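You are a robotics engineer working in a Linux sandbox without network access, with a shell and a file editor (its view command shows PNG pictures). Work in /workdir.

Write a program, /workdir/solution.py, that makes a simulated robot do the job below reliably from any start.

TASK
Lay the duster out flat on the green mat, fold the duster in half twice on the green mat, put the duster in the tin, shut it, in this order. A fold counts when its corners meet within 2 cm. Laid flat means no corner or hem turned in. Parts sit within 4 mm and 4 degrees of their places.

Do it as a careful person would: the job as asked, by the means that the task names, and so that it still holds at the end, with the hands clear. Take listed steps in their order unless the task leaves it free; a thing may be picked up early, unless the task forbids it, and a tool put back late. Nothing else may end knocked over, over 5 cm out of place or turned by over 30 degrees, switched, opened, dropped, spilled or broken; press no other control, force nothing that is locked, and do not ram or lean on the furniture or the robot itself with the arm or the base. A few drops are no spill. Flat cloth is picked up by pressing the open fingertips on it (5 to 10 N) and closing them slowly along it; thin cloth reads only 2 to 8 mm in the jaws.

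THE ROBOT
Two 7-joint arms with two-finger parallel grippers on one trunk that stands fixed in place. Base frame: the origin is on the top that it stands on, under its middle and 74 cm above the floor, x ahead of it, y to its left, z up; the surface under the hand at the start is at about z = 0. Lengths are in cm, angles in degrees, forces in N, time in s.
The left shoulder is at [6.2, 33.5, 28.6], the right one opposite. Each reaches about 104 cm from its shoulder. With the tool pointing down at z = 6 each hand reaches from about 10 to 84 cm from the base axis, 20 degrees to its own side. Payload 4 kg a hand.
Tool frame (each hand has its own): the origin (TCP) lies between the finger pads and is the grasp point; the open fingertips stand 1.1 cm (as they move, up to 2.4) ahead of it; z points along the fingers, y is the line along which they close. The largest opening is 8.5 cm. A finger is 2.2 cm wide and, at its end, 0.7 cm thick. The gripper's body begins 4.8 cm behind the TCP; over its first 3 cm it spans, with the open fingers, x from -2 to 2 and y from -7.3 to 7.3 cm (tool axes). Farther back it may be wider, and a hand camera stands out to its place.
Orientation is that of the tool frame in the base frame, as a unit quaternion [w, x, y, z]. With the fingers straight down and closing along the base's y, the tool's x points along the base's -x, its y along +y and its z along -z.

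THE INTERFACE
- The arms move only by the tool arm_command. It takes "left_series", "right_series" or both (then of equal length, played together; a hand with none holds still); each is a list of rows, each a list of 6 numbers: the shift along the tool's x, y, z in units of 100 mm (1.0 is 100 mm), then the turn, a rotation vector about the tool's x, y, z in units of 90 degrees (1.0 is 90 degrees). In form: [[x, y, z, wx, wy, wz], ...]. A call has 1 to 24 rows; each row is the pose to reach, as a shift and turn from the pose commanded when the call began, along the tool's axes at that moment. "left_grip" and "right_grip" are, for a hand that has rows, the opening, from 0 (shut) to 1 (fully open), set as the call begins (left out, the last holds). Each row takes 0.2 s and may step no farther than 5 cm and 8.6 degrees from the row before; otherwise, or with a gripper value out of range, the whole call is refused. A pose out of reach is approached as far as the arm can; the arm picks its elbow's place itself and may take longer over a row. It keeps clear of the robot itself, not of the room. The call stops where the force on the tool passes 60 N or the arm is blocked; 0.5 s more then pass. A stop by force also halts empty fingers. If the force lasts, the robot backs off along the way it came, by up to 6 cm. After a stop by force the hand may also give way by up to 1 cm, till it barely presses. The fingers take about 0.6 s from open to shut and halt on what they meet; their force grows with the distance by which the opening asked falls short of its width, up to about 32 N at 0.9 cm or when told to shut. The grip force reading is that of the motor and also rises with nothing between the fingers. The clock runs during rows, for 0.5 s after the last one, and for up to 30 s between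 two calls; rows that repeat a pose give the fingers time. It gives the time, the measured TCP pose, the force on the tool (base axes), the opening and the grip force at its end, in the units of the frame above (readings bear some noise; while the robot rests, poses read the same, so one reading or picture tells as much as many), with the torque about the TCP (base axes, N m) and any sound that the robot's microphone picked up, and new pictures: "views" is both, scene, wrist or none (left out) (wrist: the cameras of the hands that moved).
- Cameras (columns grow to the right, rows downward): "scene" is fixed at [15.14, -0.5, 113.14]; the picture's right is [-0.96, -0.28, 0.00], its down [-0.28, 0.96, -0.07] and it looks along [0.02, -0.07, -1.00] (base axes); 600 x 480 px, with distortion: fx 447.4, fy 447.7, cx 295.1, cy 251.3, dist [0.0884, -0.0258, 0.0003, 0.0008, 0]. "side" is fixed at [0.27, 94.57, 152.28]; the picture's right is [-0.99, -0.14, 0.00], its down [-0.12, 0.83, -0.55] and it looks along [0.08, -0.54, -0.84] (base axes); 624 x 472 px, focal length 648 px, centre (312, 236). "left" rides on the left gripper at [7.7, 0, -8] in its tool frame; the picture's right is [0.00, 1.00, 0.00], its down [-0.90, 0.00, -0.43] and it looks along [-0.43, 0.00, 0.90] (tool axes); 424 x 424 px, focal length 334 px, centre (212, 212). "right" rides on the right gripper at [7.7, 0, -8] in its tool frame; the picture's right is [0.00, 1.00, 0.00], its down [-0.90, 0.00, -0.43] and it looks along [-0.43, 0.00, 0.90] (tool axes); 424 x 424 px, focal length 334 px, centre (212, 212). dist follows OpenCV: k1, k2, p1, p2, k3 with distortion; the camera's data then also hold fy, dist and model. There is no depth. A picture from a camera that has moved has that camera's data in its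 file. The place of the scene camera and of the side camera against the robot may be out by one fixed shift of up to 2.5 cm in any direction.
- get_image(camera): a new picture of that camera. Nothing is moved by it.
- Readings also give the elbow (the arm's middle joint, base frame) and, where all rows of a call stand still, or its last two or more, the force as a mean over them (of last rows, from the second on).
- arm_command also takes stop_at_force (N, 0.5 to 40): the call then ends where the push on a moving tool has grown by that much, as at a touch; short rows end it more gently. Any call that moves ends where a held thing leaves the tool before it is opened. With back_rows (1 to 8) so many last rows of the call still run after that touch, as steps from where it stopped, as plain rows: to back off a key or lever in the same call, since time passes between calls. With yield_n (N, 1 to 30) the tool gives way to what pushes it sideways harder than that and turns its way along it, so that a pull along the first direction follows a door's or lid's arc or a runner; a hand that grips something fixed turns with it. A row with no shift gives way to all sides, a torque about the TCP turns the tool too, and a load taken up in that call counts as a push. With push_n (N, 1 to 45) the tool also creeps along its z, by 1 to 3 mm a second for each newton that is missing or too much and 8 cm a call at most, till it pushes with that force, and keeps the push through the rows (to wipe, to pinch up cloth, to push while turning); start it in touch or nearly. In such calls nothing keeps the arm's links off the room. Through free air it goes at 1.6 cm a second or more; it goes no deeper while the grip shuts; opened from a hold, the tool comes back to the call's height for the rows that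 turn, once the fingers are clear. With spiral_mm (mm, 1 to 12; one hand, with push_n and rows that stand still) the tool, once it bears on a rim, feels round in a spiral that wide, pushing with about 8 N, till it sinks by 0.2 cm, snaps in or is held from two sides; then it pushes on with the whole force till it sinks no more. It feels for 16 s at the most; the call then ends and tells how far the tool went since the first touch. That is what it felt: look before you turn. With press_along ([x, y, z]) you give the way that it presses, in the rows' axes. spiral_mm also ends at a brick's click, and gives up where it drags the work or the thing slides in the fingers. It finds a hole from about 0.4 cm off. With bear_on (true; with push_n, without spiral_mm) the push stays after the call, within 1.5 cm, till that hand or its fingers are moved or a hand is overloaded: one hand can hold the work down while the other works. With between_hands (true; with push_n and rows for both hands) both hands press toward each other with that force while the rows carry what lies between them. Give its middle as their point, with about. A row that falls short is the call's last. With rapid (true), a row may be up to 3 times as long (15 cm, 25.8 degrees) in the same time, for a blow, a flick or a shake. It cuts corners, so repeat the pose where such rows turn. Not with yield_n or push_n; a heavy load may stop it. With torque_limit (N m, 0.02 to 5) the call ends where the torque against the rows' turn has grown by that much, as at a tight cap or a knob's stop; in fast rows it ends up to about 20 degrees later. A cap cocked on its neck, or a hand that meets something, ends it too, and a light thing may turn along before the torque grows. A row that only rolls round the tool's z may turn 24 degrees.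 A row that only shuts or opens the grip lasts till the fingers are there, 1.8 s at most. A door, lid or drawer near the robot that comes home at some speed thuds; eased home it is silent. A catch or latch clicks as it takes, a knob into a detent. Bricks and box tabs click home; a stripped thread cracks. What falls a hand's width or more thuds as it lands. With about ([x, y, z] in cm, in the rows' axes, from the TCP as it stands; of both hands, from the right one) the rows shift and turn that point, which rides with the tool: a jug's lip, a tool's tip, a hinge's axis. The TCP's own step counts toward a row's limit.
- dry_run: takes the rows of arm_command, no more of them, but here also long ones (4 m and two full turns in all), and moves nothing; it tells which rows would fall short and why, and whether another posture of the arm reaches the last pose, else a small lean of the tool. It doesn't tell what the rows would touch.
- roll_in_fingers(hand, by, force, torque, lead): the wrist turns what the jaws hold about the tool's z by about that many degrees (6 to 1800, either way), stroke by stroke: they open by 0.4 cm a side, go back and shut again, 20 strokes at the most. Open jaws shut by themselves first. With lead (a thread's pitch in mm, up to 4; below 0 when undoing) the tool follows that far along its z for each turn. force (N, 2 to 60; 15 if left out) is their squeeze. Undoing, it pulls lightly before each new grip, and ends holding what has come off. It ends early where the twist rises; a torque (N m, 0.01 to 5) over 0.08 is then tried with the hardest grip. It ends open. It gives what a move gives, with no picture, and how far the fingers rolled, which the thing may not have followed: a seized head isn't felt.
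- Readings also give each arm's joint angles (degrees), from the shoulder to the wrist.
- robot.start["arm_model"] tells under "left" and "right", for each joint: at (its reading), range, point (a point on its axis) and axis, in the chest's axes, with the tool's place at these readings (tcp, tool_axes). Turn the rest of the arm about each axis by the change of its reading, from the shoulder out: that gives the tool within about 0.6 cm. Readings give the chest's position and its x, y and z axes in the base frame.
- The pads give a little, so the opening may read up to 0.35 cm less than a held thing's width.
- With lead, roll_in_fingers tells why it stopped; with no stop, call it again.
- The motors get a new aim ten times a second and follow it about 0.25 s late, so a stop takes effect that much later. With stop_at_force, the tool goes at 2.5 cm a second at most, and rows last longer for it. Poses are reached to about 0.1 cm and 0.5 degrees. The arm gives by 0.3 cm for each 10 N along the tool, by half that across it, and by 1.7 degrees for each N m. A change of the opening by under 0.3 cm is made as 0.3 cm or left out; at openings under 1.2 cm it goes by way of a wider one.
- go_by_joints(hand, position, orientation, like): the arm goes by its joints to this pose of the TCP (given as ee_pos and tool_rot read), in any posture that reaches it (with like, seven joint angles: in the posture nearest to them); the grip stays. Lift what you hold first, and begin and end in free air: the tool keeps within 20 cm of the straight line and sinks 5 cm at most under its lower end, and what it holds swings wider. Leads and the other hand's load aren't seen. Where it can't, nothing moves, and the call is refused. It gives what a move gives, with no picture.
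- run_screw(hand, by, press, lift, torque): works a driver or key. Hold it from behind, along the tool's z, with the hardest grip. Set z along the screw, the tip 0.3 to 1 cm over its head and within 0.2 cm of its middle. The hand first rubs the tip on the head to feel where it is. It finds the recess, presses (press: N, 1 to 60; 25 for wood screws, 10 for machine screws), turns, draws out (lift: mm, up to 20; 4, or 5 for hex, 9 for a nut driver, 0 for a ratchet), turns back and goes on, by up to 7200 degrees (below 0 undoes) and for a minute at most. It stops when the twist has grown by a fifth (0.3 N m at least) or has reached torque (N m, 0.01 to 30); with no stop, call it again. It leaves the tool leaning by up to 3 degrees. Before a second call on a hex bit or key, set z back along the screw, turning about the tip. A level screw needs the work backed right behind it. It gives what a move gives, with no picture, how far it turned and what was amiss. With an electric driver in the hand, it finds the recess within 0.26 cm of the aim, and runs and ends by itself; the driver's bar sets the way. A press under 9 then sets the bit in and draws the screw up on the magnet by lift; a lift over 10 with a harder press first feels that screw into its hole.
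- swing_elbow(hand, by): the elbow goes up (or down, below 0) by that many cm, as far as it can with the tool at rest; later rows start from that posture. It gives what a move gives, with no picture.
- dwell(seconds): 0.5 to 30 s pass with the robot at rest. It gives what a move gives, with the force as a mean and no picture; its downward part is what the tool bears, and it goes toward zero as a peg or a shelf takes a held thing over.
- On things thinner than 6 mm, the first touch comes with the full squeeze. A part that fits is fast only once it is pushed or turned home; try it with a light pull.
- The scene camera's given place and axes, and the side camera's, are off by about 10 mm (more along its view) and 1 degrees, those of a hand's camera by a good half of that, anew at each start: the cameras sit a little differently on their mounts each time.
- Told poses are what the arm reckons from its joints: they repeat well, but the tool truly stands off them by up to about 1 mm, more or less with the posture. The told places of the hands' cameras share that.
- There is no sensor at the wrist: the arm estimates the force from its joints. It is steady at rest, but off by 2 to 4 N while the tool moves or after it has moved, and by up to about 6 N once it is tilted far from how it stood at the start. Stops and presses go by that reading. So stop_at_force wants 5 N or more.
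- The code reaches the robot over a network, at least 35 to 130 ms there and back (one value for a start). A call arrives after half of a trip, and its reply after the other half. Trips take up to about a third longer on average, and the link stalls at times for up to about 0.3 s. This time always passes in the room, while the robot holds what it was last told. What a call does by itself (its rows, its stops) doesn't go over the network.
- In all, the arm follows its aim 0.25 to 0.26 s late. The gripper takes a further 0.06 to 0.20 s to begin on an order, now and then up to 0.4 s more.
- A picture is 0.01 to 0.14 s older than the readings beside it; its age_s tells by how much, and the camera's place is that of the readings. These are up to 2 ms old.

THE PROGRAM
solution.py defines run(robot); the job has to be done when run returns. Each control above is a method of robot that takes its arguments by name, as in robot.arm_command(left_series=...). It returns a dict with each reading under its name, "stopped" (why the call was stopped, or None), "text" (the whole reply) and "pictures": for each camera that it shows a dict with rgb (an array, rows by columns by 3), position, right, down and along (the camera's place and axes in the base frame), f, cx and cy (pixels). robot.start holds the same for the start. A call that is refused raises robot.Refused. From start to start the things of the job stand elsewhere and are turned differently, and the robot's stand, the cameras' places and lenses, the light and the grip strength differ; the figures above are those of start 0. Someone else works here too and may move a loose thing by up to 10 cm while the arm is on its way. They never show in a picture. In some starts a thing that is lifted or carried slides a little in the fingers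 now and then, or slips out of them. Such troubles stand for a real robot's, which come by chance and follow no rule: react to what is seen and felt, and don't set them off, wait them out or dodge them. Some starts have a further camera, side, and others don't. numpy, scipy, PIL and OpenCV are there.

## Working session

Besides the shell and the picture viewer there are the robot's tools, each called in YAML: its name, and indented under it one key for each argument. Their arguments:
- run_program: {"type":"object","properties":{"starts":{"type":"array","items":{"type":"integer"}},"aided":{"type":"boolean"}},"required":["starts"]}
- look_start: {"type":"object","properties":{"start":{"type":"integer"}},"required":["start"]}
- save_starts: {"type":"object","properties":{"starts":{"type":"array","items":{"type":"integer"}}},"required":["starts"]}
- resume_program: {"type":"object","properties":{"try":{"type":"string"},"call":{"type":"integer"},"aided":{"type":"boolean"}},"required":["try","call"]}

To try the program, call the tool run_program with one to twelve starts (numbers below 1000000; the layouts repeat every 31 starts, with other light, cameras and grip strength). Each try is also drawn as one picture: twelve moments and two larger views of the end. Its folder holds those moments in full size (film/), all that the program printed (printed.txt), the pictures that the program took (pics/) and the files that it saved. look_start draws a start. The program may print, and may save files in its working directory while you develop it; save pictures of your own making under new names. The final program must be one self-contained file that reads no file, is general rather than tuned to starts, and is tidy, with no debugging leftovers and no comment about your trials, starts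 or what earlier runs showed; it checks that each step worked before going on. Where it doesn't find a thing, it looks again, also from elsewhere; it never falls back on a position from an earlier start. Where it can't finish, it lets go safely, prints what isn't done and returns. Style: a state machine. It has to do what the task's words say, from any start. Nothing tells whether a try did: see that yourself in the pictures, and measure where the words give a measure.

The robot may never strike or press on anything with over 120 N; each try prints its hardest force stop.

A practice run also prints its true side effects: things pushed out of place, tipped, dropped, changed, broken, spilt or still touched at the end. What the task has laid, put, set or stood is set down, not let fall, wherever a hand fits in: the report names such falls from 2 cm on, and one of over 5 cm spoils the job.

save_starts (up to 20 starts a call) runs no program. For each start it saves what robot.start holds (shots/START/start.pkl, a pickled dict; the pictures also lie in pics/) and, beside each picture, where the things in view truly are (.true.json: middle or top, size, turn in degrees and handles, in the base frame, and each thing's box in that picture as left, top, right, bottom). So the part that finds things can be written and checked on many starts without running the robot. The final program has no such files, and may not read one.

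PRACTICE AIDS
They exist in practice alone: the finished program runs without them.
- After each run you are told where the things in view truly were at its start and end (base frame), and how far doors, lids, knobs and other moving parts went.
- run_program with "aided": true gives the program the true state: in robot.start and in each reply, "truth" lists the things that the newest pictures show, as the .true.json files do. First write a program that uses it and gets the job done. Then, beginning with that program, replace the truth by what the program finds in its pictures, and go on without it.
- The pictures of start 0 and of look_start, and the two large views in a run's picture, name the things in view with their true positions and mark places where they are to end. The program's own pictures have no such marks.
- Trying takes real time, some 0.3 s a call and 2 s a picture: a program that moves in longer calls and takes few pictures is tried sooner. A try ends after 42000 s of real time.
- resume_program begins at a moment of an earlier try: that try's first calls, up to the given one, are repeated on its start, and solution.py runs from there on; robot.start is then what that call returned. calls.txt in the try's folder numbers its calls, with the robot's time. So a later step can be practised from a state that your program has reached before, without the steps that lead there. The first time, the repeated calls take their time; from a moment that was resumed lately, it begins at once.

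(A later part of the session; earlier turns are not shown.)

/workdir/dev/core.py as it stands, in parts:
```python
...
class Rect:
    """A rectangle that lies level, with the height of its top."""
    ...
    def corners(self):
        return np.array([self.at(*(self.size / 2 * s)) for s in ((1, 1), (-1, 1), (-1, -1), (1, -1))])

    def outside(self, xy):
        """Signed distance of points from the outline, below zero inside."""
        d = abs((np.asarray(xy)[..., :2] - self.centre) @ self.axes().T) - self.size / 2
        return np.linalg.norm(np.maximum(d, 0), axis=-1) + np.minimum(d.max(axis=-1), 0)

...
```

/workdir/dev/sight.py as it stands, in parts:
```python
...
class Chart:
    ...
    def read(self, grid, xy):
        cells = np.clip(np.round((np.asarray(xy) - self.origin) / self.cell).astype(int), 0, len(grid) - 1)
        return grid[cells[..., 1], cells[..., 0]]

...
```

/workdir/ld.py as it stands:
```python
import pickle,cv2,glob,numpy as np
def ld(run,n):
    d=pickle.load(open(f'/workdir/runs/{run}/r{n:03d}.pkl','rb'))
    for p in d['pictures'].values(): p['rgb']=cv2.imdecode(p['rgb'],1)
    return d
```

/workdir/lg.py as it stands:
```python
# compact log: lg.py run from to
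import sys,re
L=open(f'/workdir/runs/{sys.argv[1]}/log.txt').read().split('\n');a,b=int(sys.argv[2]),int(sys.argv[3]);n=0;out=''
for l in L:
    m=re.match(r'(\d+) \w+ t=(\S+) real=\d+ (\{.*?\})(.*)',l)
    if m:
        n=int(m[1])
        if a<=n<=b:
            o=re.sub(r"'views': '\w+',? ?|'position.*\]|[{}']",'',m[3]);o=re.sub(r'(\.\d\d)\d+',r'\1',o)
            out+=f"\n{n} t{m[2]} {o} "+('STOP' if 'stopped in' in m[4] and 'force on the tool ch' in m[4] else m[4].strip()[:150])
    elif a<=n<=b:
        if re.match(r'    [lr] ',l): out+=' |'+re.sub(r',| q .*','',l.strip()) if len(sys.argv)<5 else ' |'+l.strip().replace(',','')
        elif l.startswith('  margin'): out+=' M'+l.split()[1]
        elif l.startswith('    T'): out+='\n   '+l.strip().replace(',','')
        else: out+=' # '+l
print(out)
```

View /workdir/m.png

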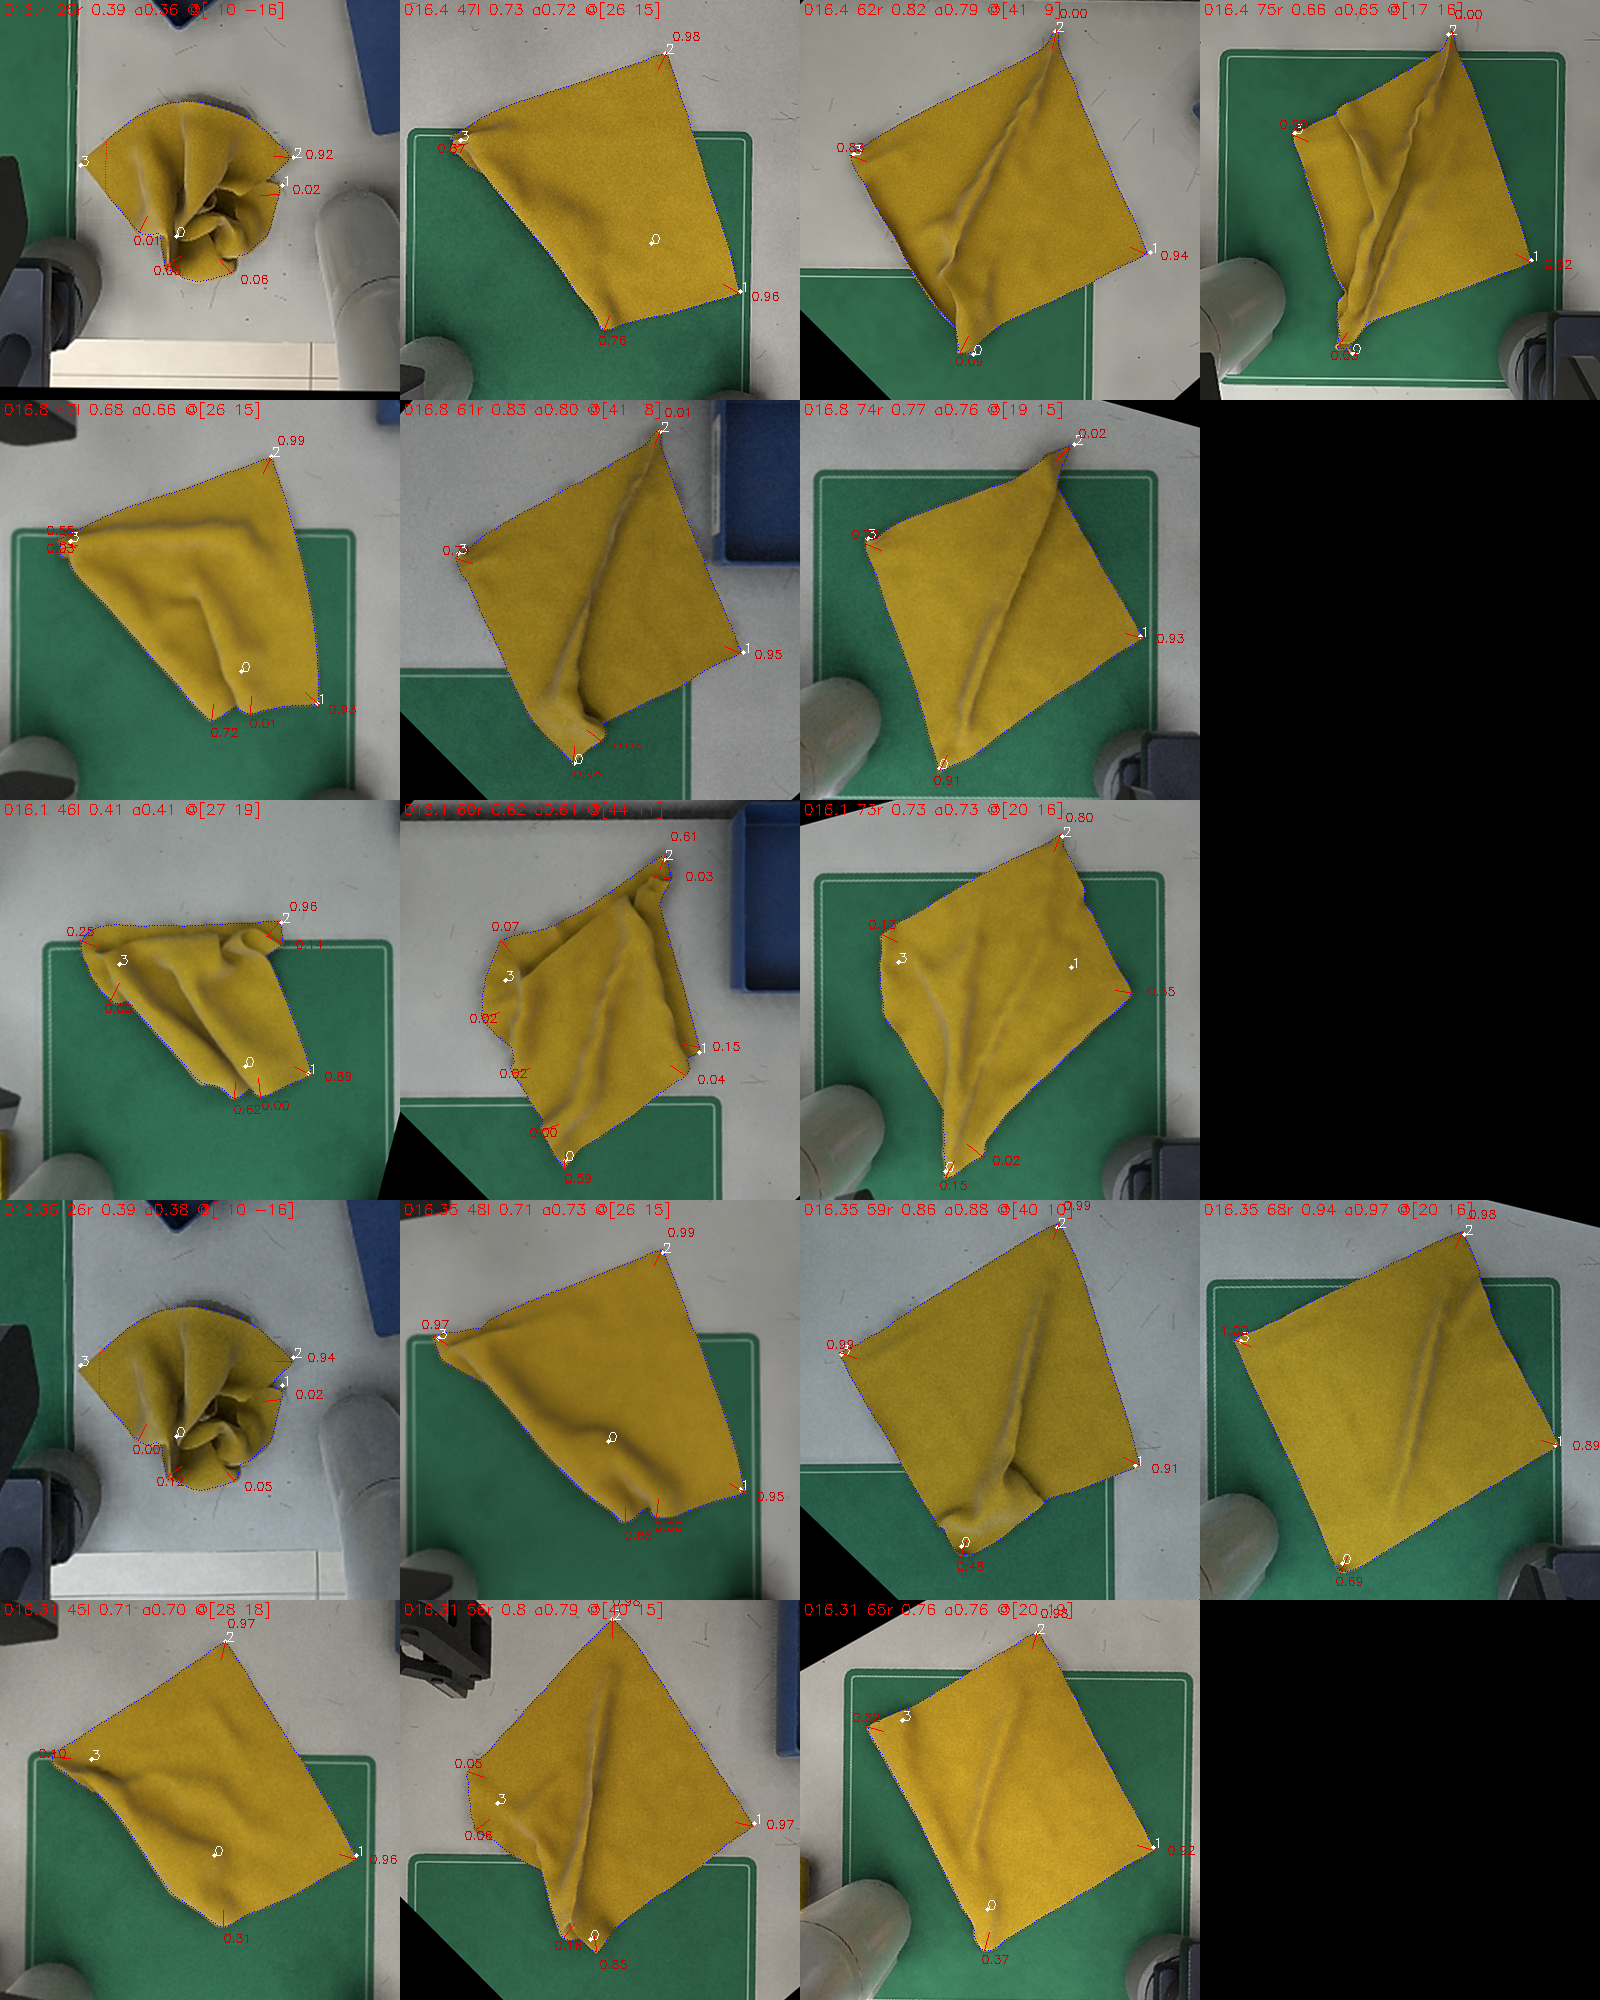

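View /workdir/start0/pics/000_scene.png

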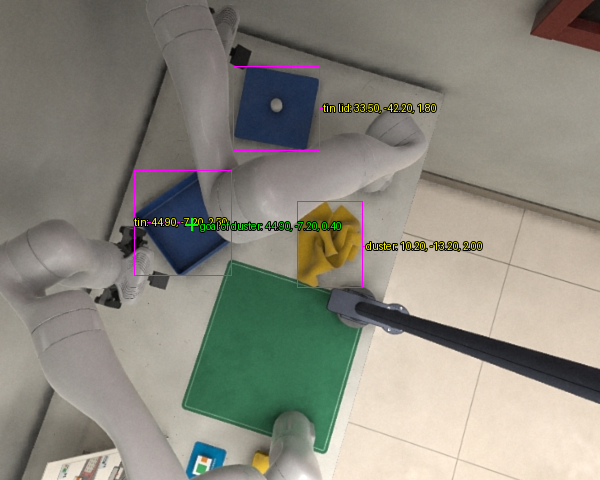

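```bash
cd /workdir; cat off.py | head -60; cat dev/fake.py; cat > t1.py <<'E'
exec(open('dev/core.py').read())
mat=Rect((15,17),0,(36.6,37.6))
for th in range(-10,46,4):
    best=None
    for x in np.arange(13,22,.1):
        for y in np.arange(11,19,.1):
            r=Rect((x,y),th,28.0)
            m=[r.outside(np.array([6,33.]))-4.6,r.outside(np.array([0,0.]))-5.3,-mat.outside(r.corners()).max()+0.5]
            if best is None or min(m)>best[0]: best=min(m),x,y,np.round(m,1),r.corners().round(1).tolist()
    print(th,*np.round(best[:3],1),best[3],best[4])
E
python3 t1.py; sh -c 'python3 lg.py 016_start35 48 70'
```

```text
import glob,re,sys,time
from ld import *
exec(''.join(open(f'/workdir/dev/{n}.py').read() for n in ('core','sight','cloth','arms','eyes')))
class R0: pass
def nums(run): return sorted(int(f[-7:-4]) for f in glob.glob(f'/workdir/runs/{run}/r*.pkl'))
def replay(run,fixes=None,only=None):
    r=R0(); r.start=ld(run,0); a=Arms(r); e=Eyes(r,a); out={}
    if fixes: e.fixes.update(fixes)
    for n in nums(run)[1:]:
        if only and n not in only: continue
        d=ld(run,n)
        if 'left_ee_pos' in d: a.reading=d
        for c,p in d['pictures'].items():
            s=Sight(p,e.gains[c],e.fixes[c],e.hiding(c),a.width(c) if c in HANDS else None); s.rgb=p['rgb']; s.cam=c; s.truth={t['name']:t for t in d.get('truth',[])}; s.n=n
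            out[n,c]=s
    return out,{t['name']:t for t in r.start.get('truth',[])}
def calib(run):
    S,T=replay(run); L=list(S.values())
    ch=Chart([L[2],L[5]],'green',(15,15),40,0.4).keep_largest(1.5); m0=bounding(ch.rim,0.2)
    mat,fx=calibrate([(s.cam,s) for s in L[1:8]],m0)
    for s in L[1:]: s.correct(fx[s.cam])
    return L,T
def topdown(s,ch,z=0.3):
    at=s.pixels(np.dstack([ch.xy,np.full(ch.xy.shape[:2],z)])).astype(np.float32)
    return cv2.remap(s.rgb[:,:,::-1],at,None,cv2.INTER_CUBIC)
def px(ch,p): return tuple(int(v) for v in np.round((np.asarray(p)[:2]-ch.origin)/ch.cell))
def show(ims,cols):
    ims=[np.ascontiguousarray(i) for i in ims]
    while len(ims)%cols: ims.append(0*ims[0])
    cv2.imwrite('/workdir/m.png',np.vstack([np.hstack(ims[i:i+cols]) for i in range(0,len(ims),cols)]))
def upright(im): return np.ascontiguousarray(im.transpose(1,0,2)[::-1,::-1])
def draw(s,o,c=None,label='',size=530):
    im=upright(topdown(s,o)); k=size/len(im); im=cv2.resize(im,(size,size),interpolation=cv2.INTER_CUBIC)
    P=lambda p:tuple(int(v) for v in (size-(np.asarray(p)[:2]-o.origin)/o.cell*k-k/2)[::-1])
    for p,op in zip(o.rim[::3],o.open[::3]): cv2.circle(im,P(p),0,(255,0,0) if op else (0,0,255),-1)
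    if c is not None:
        for i,p in enumerate(c): cv2.circle(im,P(p),2,(255,255,255),-1);cv2.putText(im,str(i),P(p),0,.45,(255,255,255),1)
    for t in o.tips:
        cv2.line(im,P(t.place),P(t.place+2*unit(t.inward)),(0,0,255),1); cv2.putText(im,f'{t.quality:.2f}',P(t.place-1.5*unit(t.inward)),0,.4,(0,0,200),1)
    for j,h in enumerate(o.hems()[:3]):
        a,b=h.tips; col=[(0,160,0),(200,100,0),(90,90,90)][j]; cv2.line(im,P(a.place),P(b.place),col,1); cv2.putText(im,f'{h.quality:.2f}',P((a.place+b.place)/2),0,.5,col,2)
    cv2.putText(im,label,(3,14),0,.5,(0,0,255),1)
    return im
# kinematic stand-in for the robot with a crude renderer, to check plans offline:  fake.py LAYOUT
import numpy as np,pickle,copy,sys,cv2,json,time
from scipy.spatial.transform import Rotation as Rot
class Fake:
    class Refused(Exception): pass
    def __init__(s,n,S,flat=None):
        s.S=S; start=pickle.load(open(f'/workdir/shots/{n}/start.pkl','rb')); T={t['name']:t for t in json.load(open(f'/workdir/shots/{n}/pics/000_scene.true.json'))['things']}
        s.pics=start['pictures']; s.r={k:v for k,v in start.items() if k not in('pictures','arm_model')}; s.r.update(stopped=None,text=''); s.t=0
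        s.tin=S.Rect(T['tin']['centre'],T['tin']['yaw'],18.6,5); s.lid=S.Rect(T['tin lid']['centre'],T['tin lid']['yaw'],18.8,1.5)
        c=np.array(T['duster']['own_corners'])[:,:2]; d=c[3]-c[2]; d/=np.linalg.norm(d); n_=np.array([d[1],-d[0]]); m=(c[2]+c[3])/2
        s.poly=np.array([c[2],c[2]+6*(d+n_),m+7*n_,c[3]+6*(n_-d),c[3],c[3]-6*(n_+d),m-8*n_,c[2]+6*(d-n_)]); s.own=[6,7,0,4]
        if flat: s.poly=S.Rect(flat[:2],flat[2],flat[3:5]).corners(); s.own=[0,1,2,3]
        s.held={}; s.start=s.reply(['scene','left','right'])
    def picture(s,c):
        S=s.S; p=dict(s.pics[c])
        if c in S.HANDS:
            P,R=s.tcp(c); p.update(position=(P+R@[7.7,0,-8]).tolist(),right=R[:,1].tolist(),down=(R@[-.9026,0,-.4305]).tolist(),along=(R@[-.4305,0,.9026]).tolist())
        p.pop('dist',None); H,W=p['rgb'].shape[:2]; v,u=np.indices((H,W)); A=np.array([p['right'],p['down'],p['along']])
        ray=np.dstack([(u-p['cx'])/p['f'],(v-p['cy'])/p.get('fy',p['f']),np.ones((H,W))])@A; o=np.array(p['position'])
        g=lambda z:o[:2]+ray[...,:2]*((z-o[2])/np.minimum(ray[...,2:],-1e-3))
        im=np.full((H,W,3),150,np.uint8); im[S.Rect((15,17),0,(36.6,37.6)).outside(g(.2))<0]=(40,100,65)
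        for z in(0,2.5,5): im[s.tin.outside(g(z))<0]=(30,50,105)
        G=np.zeros((1200,1200),np.uint8); cv2.fillPoly(G,[np.int32((s.poly+60)*10)],1); q=np.clip((g(.3)+60)*10+.5,0,1199).astype(int); im[G[q[...,1],q[...,0]]>0]=(170,130,20)
        for z in(s.lid.top-1.5,s.lid.top): im[s.lid.outside(g(z))<0]=(30,50,105)
        im[np.linalg.norm(g(s.lid.top+1.2)-s.lid.centre,axis=-1)<1.4]=160
        p['rgb']=im; return p
    def tcp(s,h): w,x,y,z=s.r[h+'_tool_rot']; return np.array(s.r[h+'_ee_pos']),Rot.from_quat([x,y,z,w]).as_matrix()
    def where(s,h): a=s.S.Arms.__new__(s.S.Arms); a.reading=s.r; return a.where(h)
    def reply(s,cams):
        s.r['time']=round(s.t,1)
        return dict(copy.deepcopy(s.r),pictures={c:s.picture(c) for c in cams},truth=[dict(name='duster',centre=s.poly.mean(0).tolist(),own_corners=np.c_[s.poly[s.own],[.3]*4].round(1).tolist(),top_z=1,lies_open=.5)] if cams else [])
    def _set(s,h,p,R):
        S=s.S; x,y,z,w=Rot.from_matrix(R).as_quat(); s.r[h+'_ee_pos']=p.round(2).tolist(); s.r[h+'_tool_rot']=[w,x,y,z]
        q,e,_=S.posture(h,s.where(h)); s.r[h+'_joint angles']=(q[0]*S.MIRROR[h]).tolist(); s.r[h+'_elbow']=e[0].tolist()
    def arm_command(s,**k):
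        S=s.S; hs=[h for h in S.HANDS if h+'_series' in k]; old={h:s.where(h) for h in hs}
        for h in hs:
            rows=np.array(k[h+'_series']); p,R=s.tcp(h); z=np.vstack([np.zeros(6),rows]); m=3 if k.get('rapid') else 1
            Q=Rot.from_rotvec(z[:,3:]*90,degrees=True); w=old[h]
            if len(rows)>24 or np.linalg.norm(np.diff(z[:,:3],axis=0),axis=1).max()>.5*m or np.degrees((Q[:-1].inv()*Q[1:]).magnitude()).max()>8.6*m: raise s.Refused('step')
            if h+'_grip' in k:
                s.r[h+'_grip_width']=k[h+'_grip']*8.5
                if k[h+'_grip']>.05: s.held.pop(h,None)
                elif h not in s.held:
                    if w[2]<1 and cv2.pointPolygonTest(np.float32(s.poly),tuple(map(float,w[:2])),True)>-.5: s.held[h]='poly'
                    elif np.linalg.norm(w[:2]-s.lid.centre)<1.5: s.held[h]='lid'
                    elif abs(s.tin.outside(w[:2]))<1.5: s.held[h]='tin'
                if h in s.held: s.r[h+'_grip_width']=dict(poly=.22,tin=.4,lid=2.5)[s.held[h]]
            for r in rows: s._set(h,p+R@r[:3]*10,R@Rot.from_rotvec(r[3:]*90,degrees=True).as_matrix())
            if 'stop_at_force' in k and s.where(h)[2]<.3: p,R=s.tcp(h); s._set(h,p+[0,0,.3-s.where(h)[2]],R)
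        cloth=[h for h in s.held if s.held[h]=='poly']
        if len(cloth)==2 and len(hs)==2:
            a,b=s.where('left'),s.where('right'); m=(a+b)[:2]/2; d=(a-b)[:2]/S.dist(a[:2],b[:2]); n=np.array([d[1],-d[0]]); mv=m-(old['left']+old['right'])[:2]/2
            if abs(mv@n)>2: s.dirn=n*np.sign(mv@n)
            if max(a[2],b[2])>10: s.high=max(a[2],b[2],getattr(s,'high',0))
            if a[2]<3 and getattr(s,'high',0):
                if s.high>24: r=S.Rect(m-12.3*s.dirn,S.heading(d),28)
                else: r=S.Rect(m-(6.5 if S.dist(a[:2],b[:2])>17 else 6)*s.dirn,S.heading(d),(28 if S.dist(a[:2],b[:2])>17 else 14,14))
                s.poly=r.corners(); s.own=[0,1,2,3]; s.high=0
        else:
            for h in hs:
                if h in s.held:
                    w=s.where(h); t=np.radians(w[3]-old[h][3]); R=np.array([[np.cos(t),np.sin(t)],[-np.sin(t),np.cos(t)]])
                    if s.held[h]=='poly':
                        if len(cloth)==1: s.poly=(s.poly-old[h][:2])@(R if len(s.poly)==4 else np.eye(2))+w[:2]
                    else:
                        b=getattr(s,s.held[h]); b.centre=(b.centre-old[h][:2])@R+w[:2]; b.yaw+=np.degrees(t)
                        if s.held[h]=='lid': b.top+=w[2]-old[h][2]
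        s.t+=len(rows)*.2+.6; v=k.get('views','none')
        return s.reply((hs if v in('wrist','both') else [])+(['scene'] if v in('scene','both') else []))
    def go_by_joints(s,hand,position,orientation,like):
        w,x,y,z=orientation; s.r[hand+'_joint angles']=like; s._set(hand,np.array(position),Rot.from_quat([x,y,z,w]).as_matrix()); return s.reply([])
    def dwell(s,seconds): s.t+=seconds; return s.reply([])
    def get_image(s,camera): r=s.reply([camera]); return dict(time=None,pictures=r['pictures'],text='',truth=r['truth'])
if __name__=='__main__':
    import os; sys.path.insert(0,'/workdir'); import solution as S
    n=int(sys.argv[1]); d=f'/workdir/runs/fake_start{n}'; os.system(f'rm -rf {d}; mkdir -p {d}'); os.chdir(d)
    f=Fake(n%31,S,[float(v) for v in sys.argv[2:]]); t=time.process_time(); S.run(f); print('sim',round(f.t),'cpu',round(time.process_time()-t))
-10 -1.5 19.0 14.1 [-1.5 -1.4 -1.4] [[35.2, 25.5], [7.6, 30.3], [2.8, 2.7], [30.4, -2.1]]
-6 -1.0 19.4 14.1 [-1. -1. -1.] [[34.8, 26.6], [6.9, 29.5], [4.0, 1.6], [31.9, -1.3]]
-2 -0.2 19.5 12.0 [ 1.9 -0.2 -0.2] [[34.0, 25.5], [6.0, 26.5], [5.0, -1.5], [33.0, -2.5]]
2 0.2 19.1 12.5 [2.3 0.2 0.2] [[32.6, 27.0], [4.6, 26.0], [5.6, -2.0], [33.6, -1.0]]
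6 0.3 18.1 15.2 [0.4 0.3 0.3] [[30.6, 30.6], [2.7, 27.7], [5.6, -0.2], [33.5, 2.7]]
10 0.4 17.2 15.7 [0.4 0.4 0.4] [[28.6, 31.9], [1.0, 27.1], [5.8, -0.5], [33.4, 4.3]]
14 0.4 16.4 15.8 [0.6 0.4 0.4] [[26.6, 32.8], [-0.6, 26.0], [6.2, -1.2], [33.4, 5.6]]
18 0.5 15.6 16.0 [0.5 0.5 0.6] [[24.6, 33.6], [-2.0, 25.0], [6.6, -1.6], [33.2, 7.0]]
22 0.3 15.2 16.3 [0.3 0.9 0.4] [[22.9, 34.5], [-3.0, 24.0], [7.5, -1.9], [33.4, 8.6]]
26 0.1 15.0 16.6 [0.1 1.5 0.1] [[21.4, 35.3], [-3.7, 23.0], [8.6, -2.1], [33.7, 10.2]]
30 -0.3 15.0 16.6 [ 0.1  2.  -0.3] [[20.1, 35.7], [-4.1, 21.7], [9.9, -2.5], [34.1, 11.5]]
34 -0.6 15.0 16.6 [ 0.   2.4 -0.6] [[18.8, 36.0], [-4.4, 20.4], [11.2, -2.8], [34.4, 12.8]]
38 -0.9 15.0 16.6 [-0.1  2.7 -0.9] [[17.4, 36.3], [-4.7, 19.0], [12.6, -3.1], [34.7, 14.2]]
42 -1.0 15.0 16.6 [-0.4  3.  -1. ] [[16.0, 36.4], [-4.8, 17.6], [14.0, -3.2], [34.8, 15.6]]

48 t122.0   |l [26.65 20.51 37.93] F [0.8 -0.2 1.0] w 8.53 0.0
   T [[21.8 14.3 0.3] [16.5 -0.2 0.4] [42.6 8.4 0.1] [33.1 33.0 0.5]] top 3.3 open 0.71 # MARK second # tip [42.6  8.4] [43.   8.4] 0.99 157 M9.0
49 t127.9 right_grip: 0.23  |r [44.7 7.61 13.69] F [0.6 1.2 -1.5] w 2.02 0.1
50 t128.9   |r [44.69 7.62 13.68] F [0.5 1.2 -1.4] w 2.02 0.1
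   T [[21.8 14.3 0.3] [16.5 -0.2 0.4] [42.6 8.4 0.1] [33.1 33.0 0.5]] top 3.3 open 0.71
51 t130.9   |r [39.94 9.67 3.62] F [0.4 -0.7 0.3] w 2.02 0.0
52 t132.4 stop_at_force: 5 STOP |r [40.06 9.74 2.6] F [0.7 1.4 0.4] w 2.02 0.0
53 t133.5 push_n: 5.3  |r [40.04 9.74 2.57] F [0.1 -0.6 4.9] w 2.02 0.1 M3.2
54 t137.5 push_n: 5.3  |r [56.63 4.68 2.7] F [-1.9 -0.5 6.5] w 2.02 0.0
   T [[24.2 14.3 1.8] [33.1 -4.9 0.2] [59.5 3.7 0.1] [45.4 27.5 0.2]] top 3.8 open 0.87
55 t139.5   |r [56.59 4.59 12.16] F [1.0 -1.1 -0.8] w 2.02 0.0
56 t146.1 hand: left,   |l [46.04 27.02 26.26] F [0.3 -0.5 0.5] w 8.53 0.1
57 t146.9   |l [45.95 26.96 26.37] F [0.0 -0.6 -0.7] w 8.53 0.2 M3.3
58 t149.4 right_grip: 1.0  |r [43.92 6.46 37.9] F [-1.0 -2.0 -3.2] w 8.53 0.0
59 t150.2   |r [43.96 6.46 37.85] F [-1.1 -1.8 -3.2] w 8.53 0.0
   T [[24.2 14.3 1.8] [33.1 -4.9 0.2] [59.3 3.7 0.1] [45.4 27.5 0.2]] top 3.8 open 0.86 # MARK third # tip [24.2 14.3] [23.1 14.4] 0.48 -19 M5.6
60 t155.4 right_grip: 0.23  |r [21.48 14.88 13.42] F [-1.5 -1.4 -1.2] w 2.05 0.0
61 t156.2   |r [21.48 14.87 13.42] F [-1.4 -1.5 -1.6] w 2.05 0.1
   T [[24.2 14.3 1.8] [33.1 -4.9 0.2] [59.3 3.7 0.1] [45.4 27.5 0.2]] top 3.8 open 0.86
62 t158.0   |r [26.09 13.45 3.66] F [-0.6 -1.4 0.0] w 2.05 0.1
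63 t159.5 stop_at_force: 5 STOP |r [26.05 13.38 2.8] F [0.7 -0.4 -0.5] w 2.05 0.0
64 t160.5 push_n: 5.0  |r [26.05 13.39 2.76] F [-0.1 -2.5 6.2] w 2.05 0.8 M2.4
65 t165.4 push_n: 5.0  |r [3.25 20.25 2.85] F [5.4 -2.5 2.9] w 2.09 0.2
   T [[2.0 22.0 0.8] [15.6 -1.7 0.4] [38.7 8.3 0.1] [27.2 32.9 0.4]] top 2.0 open 0.94
66 t167.0   |r [3.03 20.23 12.74] F [0.1 -2.2 0.5] w 2.05 0.0 M2.4
67 t169.6 right_grip: 1.0  |r [15.54 16.76 37.91] F [0.7 -0.6 -0.3] w 8.53 0.1
68 t171.2   |r [15.51 16.78 37.87] F [0.7 -0.6 -0.6] w 8.53 0.0
   T [[2.5 21.8 1.6] [15.5 -1.6 0.4] [38.6 8.4 0.1] [26.9 33.0 0.4]] top 2.0 open 0.94 # MARK done # 
```

```bash
cd /workdir; python3 - <<'E'
import glob,cv2,numpy as np
f=sorted(glob.glob('shots/*/pics/000_side.png'))[:6]; print(f)
im=[cv2.imread(x) for x in f]; im=[cv2.resize(i,(624,472)) for i in im]
cv2.imwrite('m.png',np.vstack([np.hstack(im[:3]),np.hstack(im[3:6])]))
E
```

```text
['shots/0/pics/000_side.png', 'shots/1/pics/000_side.png', 'shots/10/pics/000_side.png', 'shots/11/pics/000_side.png', 'shots/12/pics/000_side.png', 'shots/13/pics/000_side.png']
```

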